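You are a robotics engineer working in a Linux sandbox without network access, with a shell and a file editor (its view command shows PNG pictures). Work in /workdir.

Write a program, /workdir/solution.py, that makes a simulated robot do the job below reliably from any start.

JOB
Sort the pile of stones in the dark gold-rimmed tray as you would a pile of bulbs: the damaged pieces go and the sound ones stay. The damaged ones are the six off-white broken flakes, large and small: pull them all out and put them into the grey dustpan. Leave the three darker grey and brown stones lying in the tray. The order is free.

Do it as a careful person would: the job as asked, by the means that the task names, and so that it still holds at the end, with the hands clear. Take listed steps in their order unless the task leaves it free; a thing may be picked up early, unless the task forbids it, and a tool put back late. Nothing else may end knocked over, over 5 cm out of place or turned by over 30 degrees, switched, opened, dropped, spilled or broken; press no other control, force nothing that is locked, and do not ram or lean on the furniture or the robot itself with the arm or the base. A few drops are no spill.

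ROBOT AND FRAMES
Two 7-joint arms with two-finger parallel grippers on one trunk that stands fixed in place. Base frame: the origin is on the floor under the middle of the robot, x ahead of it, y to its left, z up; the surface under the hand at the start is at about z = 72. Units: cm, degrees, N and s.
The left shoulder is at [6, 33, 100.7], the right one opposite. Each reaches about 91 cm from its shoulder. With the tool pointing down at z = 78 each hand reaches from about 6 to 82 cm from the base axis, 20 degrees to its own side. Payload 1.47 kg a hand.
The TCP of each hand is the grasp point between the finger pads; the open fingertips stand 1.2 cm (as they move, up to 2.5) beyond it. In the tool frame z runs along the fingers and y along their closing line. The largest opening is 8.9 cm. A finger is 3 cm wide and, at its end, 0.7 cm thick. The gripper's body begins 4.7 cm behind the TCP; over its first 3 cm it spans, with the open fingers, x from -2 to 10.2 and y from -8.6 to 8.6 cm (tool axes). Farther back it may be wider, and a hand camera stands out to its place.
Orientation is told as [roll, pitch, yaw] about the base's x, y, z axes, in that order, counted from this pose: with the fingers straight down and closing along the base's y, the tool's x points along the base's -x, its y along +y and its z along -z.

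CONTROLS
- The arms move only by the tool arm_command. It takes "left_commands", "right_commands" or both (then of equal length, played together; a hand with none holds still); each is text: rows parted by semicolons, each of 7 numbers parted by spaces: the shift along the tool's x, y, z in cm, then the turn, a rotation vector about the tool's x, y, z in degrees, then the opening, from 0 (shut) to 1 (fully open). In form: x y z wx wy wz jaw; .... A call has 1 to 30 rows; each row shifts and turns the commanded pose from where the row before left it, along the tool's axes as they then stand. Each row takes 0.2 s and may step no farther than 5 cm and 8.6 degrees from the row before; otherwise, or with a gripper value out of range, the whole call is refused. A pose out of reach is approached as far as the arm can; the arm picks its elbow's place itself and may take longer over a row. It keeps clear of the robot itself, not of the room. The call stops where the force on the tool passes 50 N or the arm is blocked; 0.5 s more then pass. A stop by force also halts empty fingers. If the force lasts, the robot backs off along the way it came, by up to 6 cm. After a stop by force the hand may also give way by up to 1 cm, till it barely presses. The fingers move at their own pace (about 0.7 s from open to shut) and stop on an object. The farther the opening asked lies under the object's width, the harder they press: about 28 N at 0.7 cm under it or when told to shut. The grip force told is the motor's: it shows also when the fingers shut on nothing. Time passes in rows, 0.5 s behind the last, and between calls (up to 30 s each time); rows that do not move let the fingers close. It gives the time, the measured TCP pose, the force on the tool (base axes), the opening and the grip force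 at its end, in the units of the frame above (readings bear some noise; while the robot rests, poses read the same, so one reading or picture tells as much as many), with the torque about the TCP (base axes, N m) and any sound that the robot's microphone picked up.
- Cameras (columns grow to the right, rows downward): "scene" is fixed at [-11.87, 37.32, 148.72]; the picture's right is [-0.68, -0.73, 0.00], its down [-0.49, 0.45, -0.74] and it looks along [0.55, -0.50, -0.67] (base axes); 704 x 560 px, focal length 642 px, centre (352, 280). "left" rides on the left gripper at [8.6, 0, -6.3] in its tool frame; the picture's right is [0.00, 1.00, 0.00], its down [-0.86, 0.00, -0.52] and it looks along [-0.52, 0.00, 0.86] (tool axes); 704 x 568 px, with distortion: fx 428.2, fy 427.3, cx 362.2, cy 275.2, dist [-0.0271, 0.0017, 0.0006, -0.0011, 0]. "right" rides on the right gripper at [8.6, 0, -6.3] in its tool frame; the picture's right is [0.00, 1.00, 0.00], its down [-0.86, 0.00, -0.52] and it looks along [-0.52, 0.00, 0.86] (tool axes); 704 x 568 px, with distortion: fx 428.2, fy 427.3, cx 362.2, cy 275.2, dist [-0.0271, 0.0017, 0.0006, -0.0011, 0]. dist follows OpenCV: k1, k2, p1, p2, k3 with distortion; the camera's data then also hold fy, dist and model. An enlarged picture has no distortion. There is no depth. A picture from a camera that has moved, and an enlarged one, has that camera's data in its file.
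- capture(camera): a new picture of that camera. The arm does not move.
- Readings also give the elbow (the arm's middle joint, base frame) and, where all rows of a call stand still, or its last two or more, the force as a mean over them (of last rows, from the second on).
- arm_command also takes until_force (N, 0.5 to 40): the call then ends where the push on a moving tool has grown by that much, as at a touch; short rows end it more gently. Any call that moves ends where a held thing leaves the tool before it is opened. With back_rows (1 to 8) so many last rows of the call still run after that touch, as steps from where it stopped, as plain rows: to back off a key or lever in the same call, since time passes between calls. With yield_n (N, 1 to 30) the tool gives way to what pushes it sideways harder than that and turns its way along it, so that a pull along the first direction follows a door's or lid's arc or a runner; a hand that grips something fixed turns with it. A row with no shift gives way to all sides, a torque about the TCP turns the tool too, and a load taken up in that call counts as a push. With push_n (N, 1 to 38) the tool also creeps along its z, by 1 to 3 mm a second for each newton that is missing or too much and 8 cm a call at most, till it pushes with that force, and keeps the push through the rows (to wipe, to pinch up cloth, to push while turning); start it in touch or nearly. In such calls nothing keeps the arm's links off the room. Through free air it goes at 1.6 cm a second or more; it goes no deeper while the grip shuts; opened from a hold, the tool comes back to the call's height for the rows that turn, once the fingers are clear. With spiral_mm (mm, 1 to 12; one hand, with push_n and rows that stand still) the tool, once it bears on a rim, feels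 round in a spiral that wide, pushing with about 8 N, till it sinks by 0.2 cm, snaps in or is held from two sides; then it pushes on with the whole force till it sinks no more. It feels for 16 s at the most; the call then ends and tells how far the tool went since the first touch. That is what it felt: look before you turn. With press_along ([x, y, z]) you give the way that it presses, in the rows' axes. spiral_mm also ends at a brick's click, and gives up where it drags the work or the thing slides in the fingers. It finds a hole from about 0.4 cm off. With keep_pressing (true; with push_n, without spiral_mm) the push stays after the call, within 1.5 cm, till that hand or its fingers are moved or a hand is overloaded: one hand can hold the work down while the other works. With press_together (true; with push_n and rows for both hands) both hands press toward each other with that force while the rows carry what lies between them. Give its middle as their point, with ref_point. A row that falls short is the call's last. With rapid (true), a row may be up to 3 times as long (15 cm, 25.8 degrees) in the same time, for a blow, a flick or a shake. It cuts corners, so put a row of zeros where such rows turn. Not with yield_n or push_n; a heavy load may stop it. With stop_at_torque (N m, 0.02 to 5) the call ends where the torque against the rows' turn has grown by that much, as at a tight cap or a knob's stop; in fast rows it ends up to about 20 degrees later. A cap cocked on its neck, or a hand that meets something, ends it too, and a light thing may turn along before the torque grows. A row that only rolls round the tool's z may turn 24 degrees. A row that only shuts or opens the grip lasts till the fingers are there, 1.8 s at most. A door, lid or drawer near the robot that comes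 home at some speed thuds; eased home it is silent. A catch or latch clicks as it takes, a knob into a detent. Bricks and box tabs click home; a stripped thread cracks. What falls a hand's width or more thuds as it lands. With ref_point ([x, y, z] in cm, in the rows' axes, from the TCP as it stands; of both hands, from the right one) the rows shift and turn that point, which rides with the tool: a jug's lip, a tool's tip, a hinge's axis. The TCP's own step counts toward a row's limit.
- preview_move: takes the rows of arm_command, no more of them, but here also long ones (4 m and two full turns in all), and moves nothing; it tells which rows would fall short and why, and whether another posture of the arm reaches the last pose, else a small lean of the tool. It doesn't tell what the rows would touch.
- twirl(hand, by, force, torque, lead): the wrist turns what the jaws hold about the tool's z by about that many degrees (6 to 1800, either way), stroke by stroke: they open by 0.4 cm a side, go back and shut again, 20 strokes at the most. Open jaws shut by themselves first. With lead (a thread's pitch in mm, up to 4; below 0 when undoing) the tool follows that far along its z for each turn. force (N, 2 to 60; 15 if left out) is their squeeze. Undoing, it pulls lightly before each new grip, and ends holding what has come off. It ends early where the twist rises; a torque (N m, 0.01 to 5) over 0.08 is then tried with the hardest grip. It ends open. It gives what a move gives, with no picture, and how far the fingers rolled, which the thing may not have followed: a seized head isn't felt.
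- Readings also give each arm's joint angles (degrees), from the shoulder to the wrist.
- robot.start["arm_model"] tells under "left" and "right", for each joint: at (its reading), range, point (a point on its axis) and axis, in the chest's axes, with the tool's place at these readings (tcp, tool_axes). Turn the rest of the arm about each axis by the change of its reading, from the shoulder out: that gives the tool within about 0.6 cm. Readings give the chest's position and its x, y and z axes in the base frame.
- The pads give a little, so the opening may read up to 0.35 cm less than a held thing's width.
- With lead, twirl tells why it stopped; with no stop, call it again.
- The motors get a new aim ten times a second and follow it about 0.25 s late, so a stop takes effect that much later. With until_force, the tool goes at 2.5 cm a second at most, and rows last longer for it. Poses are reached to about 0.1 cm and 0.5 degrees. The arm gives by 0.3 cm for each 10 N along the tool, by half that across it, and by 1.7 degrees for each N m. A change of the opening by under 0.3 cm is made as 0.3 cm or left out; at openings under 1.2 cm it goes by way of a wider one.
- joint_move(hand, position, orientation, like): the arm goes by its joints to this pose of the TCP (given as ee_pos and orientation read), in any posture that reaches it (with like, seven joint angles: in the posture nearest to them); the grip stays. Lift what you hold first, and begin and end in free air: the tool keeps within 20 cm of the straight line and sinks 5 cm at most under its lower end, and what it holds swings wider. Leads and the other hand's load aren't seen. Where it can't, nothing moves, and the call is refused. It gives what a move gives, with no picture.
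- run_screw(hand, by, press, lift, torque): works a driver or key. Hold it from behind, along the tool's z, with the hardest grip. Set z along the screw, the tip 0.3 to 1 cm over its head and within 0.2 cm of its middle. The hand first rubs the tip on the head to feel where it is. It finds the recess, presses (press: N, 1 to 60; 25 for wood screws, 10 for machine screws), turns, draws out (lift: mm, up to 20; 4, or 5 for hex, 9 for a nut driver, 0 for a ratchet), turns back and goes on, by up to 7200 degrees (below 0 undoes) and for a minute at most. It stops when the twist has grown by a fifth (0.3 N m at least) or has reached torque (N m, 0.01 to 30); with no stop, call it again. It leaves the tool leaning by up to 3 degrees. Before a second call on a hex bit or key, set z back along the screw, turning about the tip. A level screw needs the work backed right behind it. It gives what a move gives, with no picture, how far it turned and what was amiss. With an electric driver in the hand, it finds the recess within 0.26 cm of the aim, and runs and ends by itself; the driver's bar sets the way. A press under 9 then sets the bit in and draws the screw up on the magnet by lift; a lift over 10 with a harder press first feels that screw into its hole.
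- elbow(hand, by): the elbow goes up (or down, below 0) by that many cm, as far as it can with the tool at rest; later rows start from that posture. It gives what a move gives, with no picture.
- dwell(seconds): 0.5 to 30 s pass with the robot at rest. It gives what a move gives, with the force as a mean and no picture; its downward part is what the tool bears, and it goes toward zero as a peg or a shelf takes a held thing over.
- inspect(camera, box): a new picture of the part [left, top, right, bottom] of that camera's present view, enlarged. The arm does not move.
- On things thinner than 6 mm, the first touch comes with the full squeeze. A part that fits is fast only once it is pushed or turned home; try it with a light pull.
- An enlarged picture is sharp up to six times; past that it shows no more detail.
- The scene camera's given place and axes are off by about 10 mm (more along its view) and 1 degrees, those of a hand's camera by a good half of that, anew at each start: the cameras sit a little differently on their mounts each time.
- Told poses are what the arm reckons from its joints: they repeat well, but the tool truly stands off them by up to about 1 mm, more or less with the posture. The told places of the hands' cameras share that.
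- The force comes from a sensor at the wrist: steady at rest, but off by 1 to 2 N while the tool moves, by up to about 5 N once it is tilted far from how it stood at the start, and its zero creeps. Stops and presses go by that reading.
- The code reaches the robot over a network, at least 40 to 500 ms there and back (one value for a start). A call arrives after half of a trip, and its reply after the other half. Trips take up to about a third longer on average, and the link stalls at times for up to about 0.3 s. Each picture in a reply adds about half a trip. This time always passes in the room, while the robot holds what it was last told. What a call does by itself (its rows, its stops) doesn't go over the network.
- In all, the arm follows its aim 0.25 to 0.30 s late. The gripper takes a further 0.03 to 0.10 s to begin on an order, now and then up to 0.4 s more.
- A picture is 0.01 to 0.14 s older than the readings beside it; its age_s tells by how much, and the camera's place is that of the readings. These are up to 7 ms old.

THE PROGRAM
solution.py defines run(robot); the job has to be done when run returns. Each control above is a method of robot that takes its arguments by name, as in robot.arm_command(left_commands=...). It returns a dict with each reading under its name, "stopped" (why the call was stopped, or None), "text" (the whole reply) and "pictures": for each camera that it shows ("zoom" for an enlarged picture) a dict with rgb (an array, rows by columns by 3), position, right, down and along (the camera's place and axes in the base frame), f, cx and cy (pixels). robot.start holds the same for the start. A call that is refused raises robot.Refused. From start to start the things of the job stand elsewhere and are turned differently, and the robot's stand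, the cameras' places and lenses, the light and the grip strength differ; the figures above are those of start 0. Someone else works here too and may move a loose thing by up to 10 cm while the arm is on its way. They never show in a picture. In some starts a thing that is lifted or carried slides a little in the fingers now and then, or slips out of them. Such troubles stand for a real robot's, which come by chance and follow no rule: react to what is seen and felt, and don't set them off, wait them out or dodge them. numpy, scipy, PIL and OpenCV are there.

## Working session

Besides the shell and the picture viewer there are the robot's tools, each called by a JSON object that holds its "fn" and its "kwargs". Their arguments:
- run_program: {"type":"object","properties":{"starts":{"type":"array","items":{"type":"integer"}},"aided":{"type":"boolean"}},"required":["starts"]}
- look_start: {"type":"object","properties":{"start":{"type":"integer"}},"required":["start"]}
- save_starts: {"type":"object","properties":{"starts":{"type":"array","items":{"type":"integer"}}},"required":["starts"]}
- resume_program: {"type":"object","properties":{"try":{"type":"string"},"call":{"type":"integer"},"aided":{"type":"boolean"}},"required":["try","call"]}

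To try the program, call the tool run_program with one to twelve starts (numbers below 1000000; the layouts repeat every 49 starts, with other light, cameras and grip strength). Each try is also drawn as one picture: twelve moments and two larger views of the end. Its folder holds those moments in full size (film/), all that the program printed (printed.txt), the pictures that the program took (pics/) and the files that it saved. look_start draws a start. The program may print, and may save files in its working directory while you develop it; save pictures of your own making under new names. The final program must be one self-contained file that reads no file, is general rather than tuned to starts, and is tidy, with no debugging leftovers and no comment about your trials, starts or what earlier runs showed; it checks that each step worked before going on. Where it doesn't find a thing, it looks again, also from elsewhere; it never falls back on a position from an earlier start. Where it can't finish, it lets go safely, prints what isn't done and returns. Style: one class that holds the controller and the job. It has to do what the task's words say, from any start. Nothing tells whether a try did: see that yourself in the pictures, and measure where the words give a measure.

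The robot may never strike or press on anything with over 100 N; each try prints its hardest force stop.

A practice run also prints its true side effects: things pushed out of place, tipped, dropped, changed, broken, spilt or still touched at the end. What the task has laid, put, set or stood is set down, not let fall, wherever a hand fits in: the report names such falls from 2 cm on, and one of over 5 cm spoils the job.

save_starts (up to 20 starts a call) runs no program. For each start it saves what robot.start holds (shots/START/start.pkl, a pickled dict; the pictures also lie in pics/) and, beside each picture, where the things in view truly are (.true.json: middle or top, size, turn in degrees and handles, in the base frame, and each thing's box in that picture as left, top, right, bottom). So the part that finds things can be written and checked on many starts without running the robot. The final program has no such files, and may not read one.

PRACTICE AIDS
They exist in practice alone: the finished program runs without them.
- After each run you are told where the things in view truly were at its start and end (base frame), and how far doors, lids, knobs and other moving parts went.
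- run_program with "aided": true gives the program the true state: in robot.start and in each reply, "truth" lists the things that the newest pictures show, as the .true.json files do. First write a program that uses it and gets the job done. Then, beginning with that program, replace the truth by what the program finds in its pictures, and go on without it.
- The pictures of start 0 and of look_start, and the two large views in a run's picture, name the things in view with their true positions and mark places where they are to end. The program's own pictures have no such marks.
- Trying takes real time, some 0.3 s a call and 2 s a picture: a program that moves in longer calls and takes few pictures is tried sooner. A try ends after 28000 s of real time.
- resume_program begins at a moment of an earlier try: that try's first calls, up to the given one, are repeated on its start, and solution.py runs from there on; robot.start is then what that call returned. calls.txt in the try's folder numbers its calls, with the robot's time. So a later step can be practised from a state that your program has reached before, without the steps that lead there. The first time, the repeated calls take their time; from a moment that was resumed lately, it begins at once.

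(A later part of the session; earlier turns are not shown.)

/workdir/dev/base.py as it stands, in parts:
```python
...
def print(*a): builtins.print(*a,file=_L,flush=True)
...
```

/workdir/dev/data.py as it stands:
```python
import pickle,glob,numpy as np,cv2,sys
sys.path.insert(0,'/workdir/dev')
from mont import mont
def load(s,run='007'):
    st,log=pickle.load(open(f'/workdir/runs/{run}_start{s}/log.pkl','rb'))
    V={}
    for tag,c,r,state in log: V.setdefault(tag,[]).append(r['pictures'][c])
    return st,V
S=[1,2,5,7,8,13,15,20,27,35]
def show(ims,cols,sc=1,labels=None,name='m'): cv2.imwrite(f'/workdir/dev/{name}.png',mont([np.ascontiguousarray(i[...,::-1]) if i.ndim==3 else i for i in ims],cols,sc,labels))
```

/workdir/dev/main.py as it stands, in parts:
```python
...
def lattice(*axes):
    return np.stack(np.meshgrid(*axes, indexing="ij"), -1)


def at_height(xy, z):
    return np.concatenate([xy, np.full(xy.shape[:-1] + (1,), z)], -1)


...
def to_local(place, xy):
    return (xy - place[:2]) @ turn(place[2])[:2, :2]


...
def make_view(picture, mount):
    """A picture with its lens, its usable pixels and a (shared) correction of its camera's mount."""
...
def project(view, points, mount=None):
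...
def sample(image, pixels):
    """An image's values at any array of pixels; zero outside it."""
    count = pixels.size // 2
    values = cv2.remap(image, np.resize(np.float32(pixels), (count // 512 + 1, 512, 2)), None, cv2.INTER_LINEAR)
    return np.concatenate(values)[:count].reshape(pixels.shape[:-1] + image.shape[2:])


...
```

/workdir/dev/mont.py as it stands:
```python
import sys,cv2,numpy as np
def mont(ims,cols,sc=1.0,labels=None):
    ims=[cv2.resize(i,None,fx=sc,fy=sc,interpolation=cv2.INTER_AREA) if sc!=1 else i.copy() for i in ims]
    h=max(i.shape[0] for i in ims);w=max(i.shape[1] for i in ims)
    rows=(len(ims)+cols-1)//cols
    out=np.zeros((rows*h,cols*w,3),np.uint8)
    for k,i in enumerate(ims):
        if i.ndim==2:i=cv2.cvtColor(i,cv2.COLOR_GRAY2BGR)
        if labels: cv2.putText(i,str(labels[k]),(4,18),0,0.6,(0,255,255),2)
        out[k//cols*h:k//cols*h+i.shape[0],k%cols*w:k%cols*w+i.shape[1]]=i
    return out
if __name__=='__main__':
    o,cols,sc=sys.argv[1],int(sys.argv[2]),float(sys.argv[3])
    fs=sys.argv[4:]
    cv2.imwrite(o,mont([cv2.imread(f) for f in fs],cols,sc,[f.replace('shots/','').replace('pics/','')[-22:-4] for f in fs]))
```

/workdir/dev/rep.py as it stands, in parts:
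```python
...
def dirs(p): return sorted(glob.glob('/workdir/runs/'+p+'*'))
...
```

```bash
cd /workdir; ls runs/023_start141; cat runs/023_*/printed.txt; sed -n '20,45p' runs/023_start141/calls.txt | cut -c1-220; cat runs/023_start141/pics/$(ls runs/023_start141/pics | grep right.json | sed -n 2p) | head -c 700; echo; grep -c . runs/023_*/calls.txt; sed -n '/^def show/,/^$/p' dev/data.py
```

```text
calls.txt
film
film.png
pics
printed.txt
solution.py
20 43.6 s arm_command
21 43.9 s capture
22 44.5 s capture
23 47.5 s arm_command
24 47.9 s capture
25 51.5 s arm_command
26 55.5 s arm_command
27 57.2 s arm_command
28 58.7 s arm_command
29 60.4 s arm_command
30 62.1 s arm_command
31 64.1 s arm_command
32 66.3 s arm_command
33 71.2 s arm_command
34 71.5 s capture
35 77.9 s arm_command
36 79.8 s arm_command
37 82.2 s arm_command
38 83.7 s arm_command
39 86.5 s arm_command
40 86.9 s capture
41 89.9 s arm_command
42 90.2 s capture
43 93.4 s arm_command
44 93.8 s capture
45 96.8 s arm_command
{"position": [39.6, 16.0, 101.04], "right": [-0.3194, 0.9476, -0.0026], "down": [0.8096, 0.2743, 0.5189], "along": [0.4924, 0.1636, -0.8549], "f": 428.2, "cx": 362.2, "cy": 275.2, "fy": 427.3, "dist": [-0.0271, 0.0017, 0.0006, -0.0011, 0], "model": "radial", "age_s": 0.033}
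runs/023_start141/calls.txt:253
runs/023_start142/calls.txt:222
runs/023_start143/calls.txt:203
runs/023_start144/calls.txt:229
runs/023_start145/calls.txt:233
runs/023_start146/calls.txt:199
runs/023_start147/calls.txt:250
runs/023_start148/calls.txt:225
runs/023_start149/calls.txt:197
runs/023_start150/calls.txt:229
runs/023_start151/calls.txt:250
runs/023_start152/calls.txt:252
def show(ims,cols,sc=1,labels=None,name='m'): cv2.imwrite(f'/workdir/dev/{name}.png',mont([np.ascontiguousarray(i[...,::-1]) if i.ndim==3 else i for i in ims],cols,sc,labels))
```

```bash
cd /workdir/dev; cat > t27.py <<'E'
import numpy as np, main as M
T={141:((50.7,-18.4,0),[54.7,-19.4,49.8,-18.4,51.2,-12.3,50.8,-24.2,57,-11.6,57.5,-27.3]),
142:((50.2,-27.2,-19),[55.3,-31.5,52.7,-36.1,52.9,-20.9,48.5,-32.2,50.7,-26.5,58.9,-21.1]),
143:((43.6,-27.1,133),[38.7,-25.9,33.9,-27.1,38.7,-30.8,47.9,-22.2,43.8,-26,45.2,-16.2]),
144:((48.3,-31,49),[53.7,-28.3,47.4,-21.5,43.8,-26.3,52.1,-34.5,48.4,-29.9,58.9,-32.2]),
145:((59.9,-31.4,-87),[53.9,-40.6,53.3,-37.3,53.8,-32.3,65.9,-31.8,60.1,-31.4,69,-38.5]),
146:((40.7,-24.7,-154),[36.4,-26,38.2,-34.1,43,-31.3,37.9,-19.9,40.6,-25.9,30.4,-20.4]),
147:((35.7,-27.9,96),[37.1,-23.2,28.6,-22.4,29.1,-27.6,41.9,-27,35.3,-26.7,43.6,-19.7]),
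148:((52.7,-19.3,7),[58.8,-20.7,52.4,-18.7,52.8,-12.6,53,-24.4,59.7,-26.2,58.1,-10.3]),
149:((49.5,-33.1,-116),[44.5,-37.6,53.6,-42.9,55.3,-37.3,44.4,-31,49.4,-34.9,38.9,-36.4]),
150:((53,-26.2,15),[58.2,-22.9,56.2,-16.9,55.4,-31.6,51.8,-20.3,53.4,-26.3,61.6,-32.3]),
151:((35.7,-28.2,43),[42.1,-26,35.7,-18.9,31.8,-23.1,39.5,-32,36.1,-26.9,46,-29.7]),
152:((54.6,-25.3,-43),[56.6,-30.7,55.4,-25.4,51.1,-29.9,59.2,-21.1,64.9,-24.5,54.6,-34.7])}
for k,(p,f) in T.items():
    l=M.to_local(np.array(p,float),np.reshape(f,(6,2)))-(4.1,0);print(k,'least margin to floor edge %.1f cm'%(M.PAN_HALF-abs(l)).min())
E
python t27.py
```

```text
141 least margin to floor edge 3.1 cm
142 least margin to floor edge 3.4 cm
143 least margin to floor edge 3.4 cm
144 least margin to floor edge 3.2 cm
145 least margin to floor edge 3.3 cm
146 least margin to floor edge 3.6 cm
147 least margin to floor edge 3.3 cm
148 least margin to floor edge 3.7 cm
149 least margin to floor edge 3.9 cm
150 least margin to floor edge 3.8 cm
151 least margin to floor edge 3.9 cm
152 least margin to floor edge 4.4 cm
```

```bash
cd /workdir/dev; cat > t28.py <<'E'
from rep import *
import json,itertools
TR={141:(50,18),142:(45,8),143:(45,13),144:(50,8),145:(50,13),146:(45,13),147:(45,13),148:(45,13),149:(45,8),150:(45,13),151:(45,13),152:(50,13)}
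ims=[];lab=[]
def load(f):
    j=json.load(open(f));j['rgb']=cv2.imread(f[:-4]+'png')[...,::-1];return M.make_view(j,np.zeros(6))
for d in dirs('023'):
    k=int(d[-3:]);tray=np.array(TR[k],float);E=[]
    for f in sorted(glob.glob(d+'/pics/*.json')):
        if '/000_' in f or 'true' in f:continue
        j=json.load(open(f));p=np.array(j['position']);a=np.array(j['along']);aim=(p+a*(73-p[2])/a[2])[:2]
        E.append(('c' if 'scene' in f else 'h' if p[2]<96.5 else 'P' if p[2]>106 else 'T' if np.linalg.norm(aim-tray)<12 else 'S',f))
    G=[(t,[x[1] for x in g]) for t,g in itertools.groupby(E,lambda e:e[0])]
    print(k,' '.join(t+(str(len(g)) if len(g) not in(1,6) else '') for t,g in G))
    sp=np.arange(-17,17,1/11);xy=M.lattice(sp,sp)+tray
    Ts=[g for t,g in G if t=='T']
    for g,l in ([(Ts[0][:6],'start')] if not ims else [])+[(Ts[-1][-6:],str(k))]:
        tv=[load(f) for f in g];ims.append(np.uint8(np.median([M.sample(v.rgb,M.project(v,M.at_height(xy,74.))) for v in tv],0).clip(0,180)*1.4));lab.append(l)
show(ims,5,1,lab)
E
python t28.py
```

```text
141 c T c P2 c h c T h c h c h c h c T h T h T h T h c T P2 c S
142 c T c P2 c h c T h c h c h c h c T h T h T h c T P2 c S
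143 c T c P2 c h c T h c h c h c h c T h T h c T P2 c S
144 c T c P2 c h c T h c h c h c h c T h T h T h c T P2 c S
145 c T c P2 c h c T h c h c h c h c T h T h T h c T P2 c S
146 c T c P2 c h c T h c h c h c h c T h T h c T P2 c S
147 c T c P2 c h c T h c h c h c h c T h T h T h T h c T P2 c S
148 c T c P2 c h c T h c h c h c h c T h T h T h c T P2 c S
149 c T c P2 c h c T h c h c h c h c T h T h c T P2 c S
150 c T c P2 c h c T h c h c h c h c T h T h T h c T P2 c S
151 c T c P2 c h c T h c h c h c h c T h T h T h T h c T P2 c S
152 c T c P2 c h c T h c h c h c h T h c T h T h T h c T P2 c S
```

View /workdir/dev/m.png

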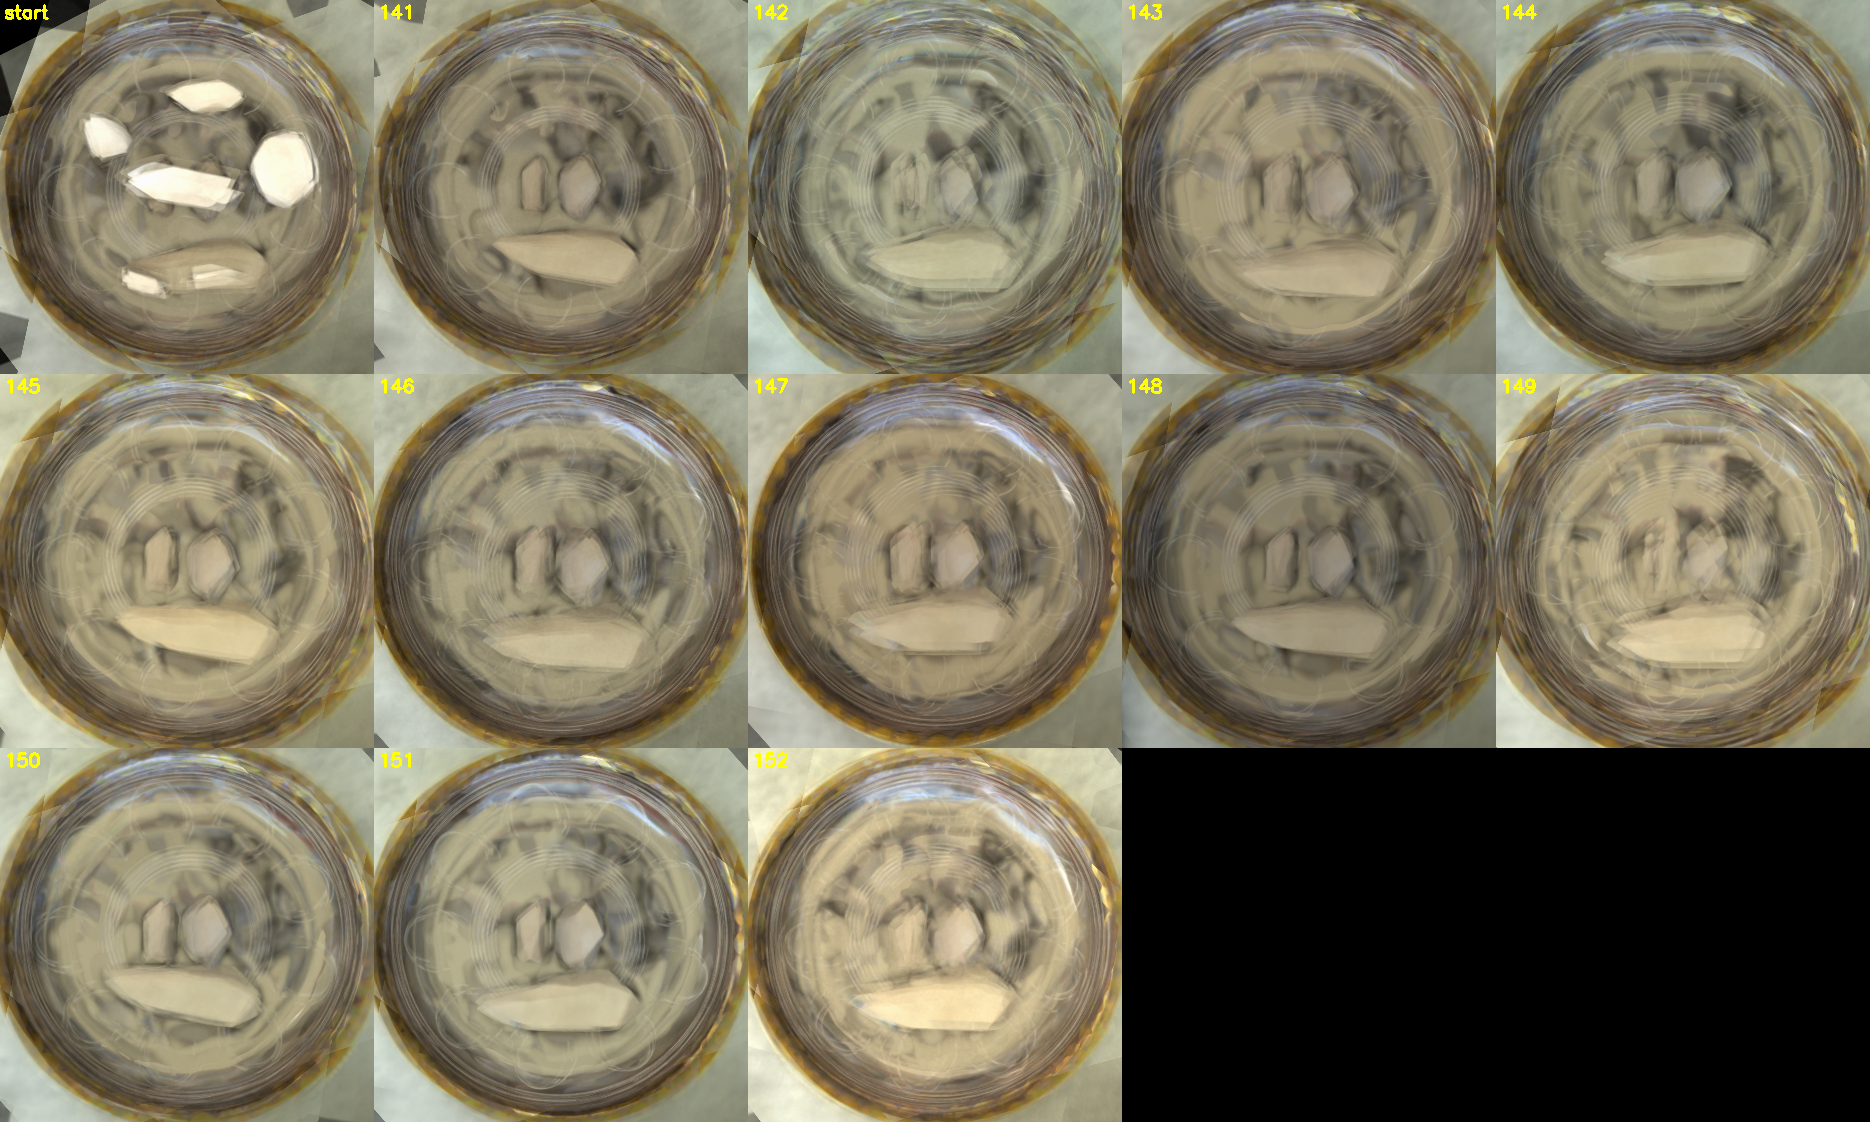

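```bash
cd /workdir; cmp solution.py runs/023_start152/solution.py && echo "solution.py is the tested file"; python - <<'E'
import glob
# durations of the arm calls after each single close look that was followed by a new survey
for d in sorted(glob.glob('runs/023_*')):
    C=[l.split() for l in open(d+'/calls.txt')];t=[0]+[float(c[1]) for c in C]
    cap=[i for i,c in enumerate(C) if c[3]=='capture']
    import json,os
    P=[f for f in sorted(glob.glob(d+'/pics/*.json')) if '/000_' not in f and 'true' not in f]
    assert len(P)==len(cap)
    K=['c' if 'scene' in f else 'h' if json.load(open(f))['position'][2]<96.5 else 'T' for f in P]
    print(d[-3:],[' '.join('%.0f'%(t[i+1]-t[i]) for i in range(a+1,b)) for a,b,k,n in zip(cap,cap[1:],K,K[1:]) if k=='h' and n!='c'])
E
```

```text
solution.py is the tested file
141 ['4 4 5 2 2 2 2 3', '4 4 7 3 2 2 2 2 3', '4 3 7 6 2 2 4']
142 ['4 4 7 7 6 2 2 4', '4 4 7 7 3 2 2 4']
143 ['4 4 7 7 6 2 2 3']
144 ['3 4 7 7 1 2 2 2 2 4', '3 3 7 7 1 2 2 4']
145 ['4 3 7 5 2 2 2 2 3', '4 4 7 7 4 2 2 2 2 3']
146 ['3 4 7 7 4 2 2 3']
147 ['3 3 7 7 4 2 2 1 2 3', '3 3 7 4 2 2 1 2 3', '3 3 7 6 2 2 5']
148 ['3 3 7 7 1 2 2 2 2 3', '3 3 7 7 1 2 2 4']
149 ['3 4 7 7 6 2 2 3']
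150 ['3 4 7 7 1 2 2 2 2 3', '3 4 7 7 4 2 2 3']
151 ['3 3 7 7 4 2 2 3', '3 3 7 7 1 2 2 2 2 2', '3 3 7 3 2 2 5']
152 ['4 4 2 2 2 2 2 2 2 4', '4 4 7 3 2 2 4', '4 3 7 7 6 2 2 2 2 3']
```

View /workdir/runs/023_start152/film.png

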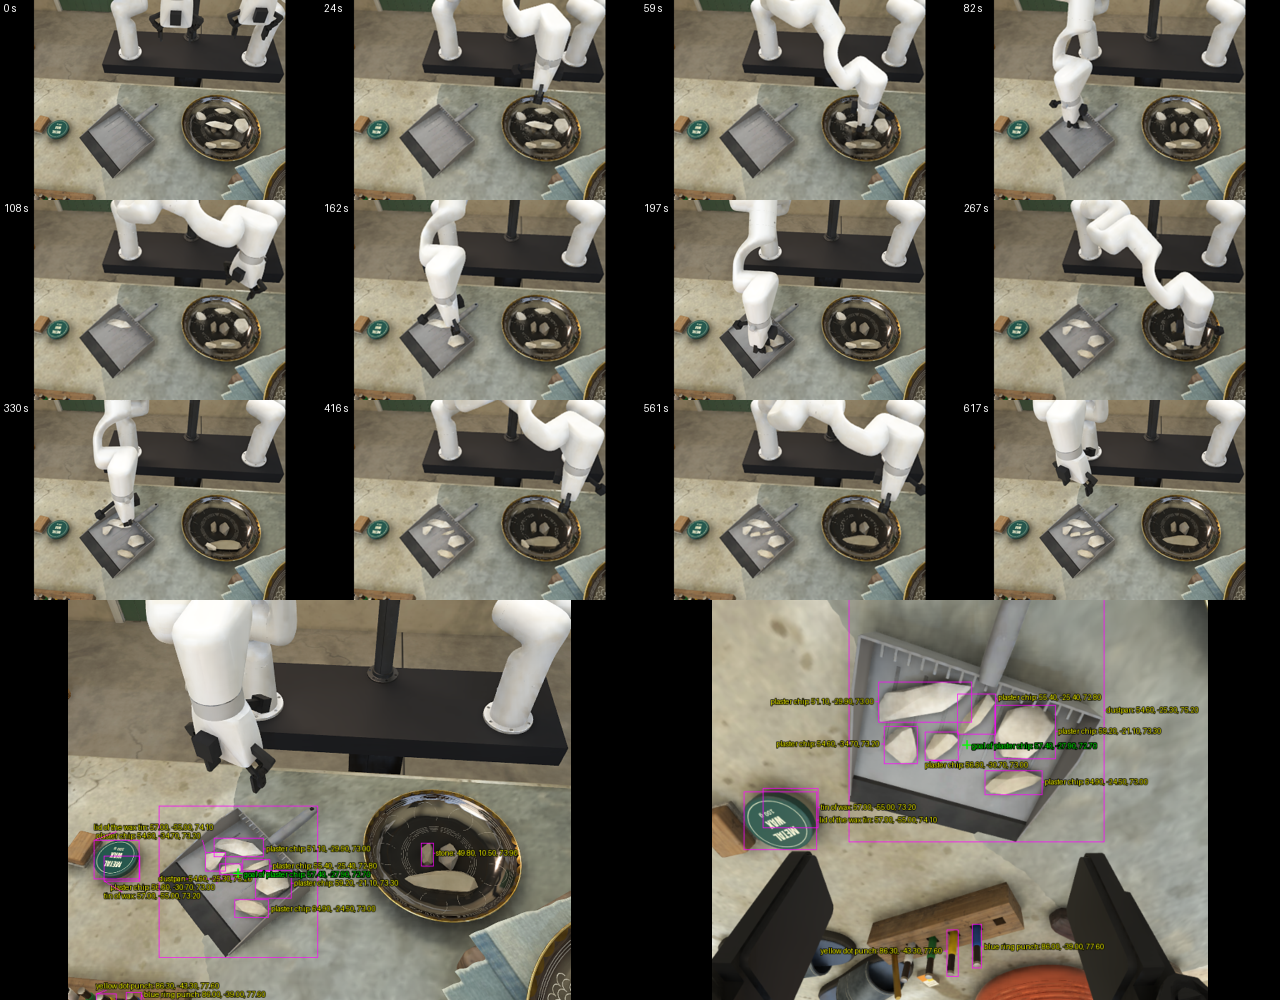

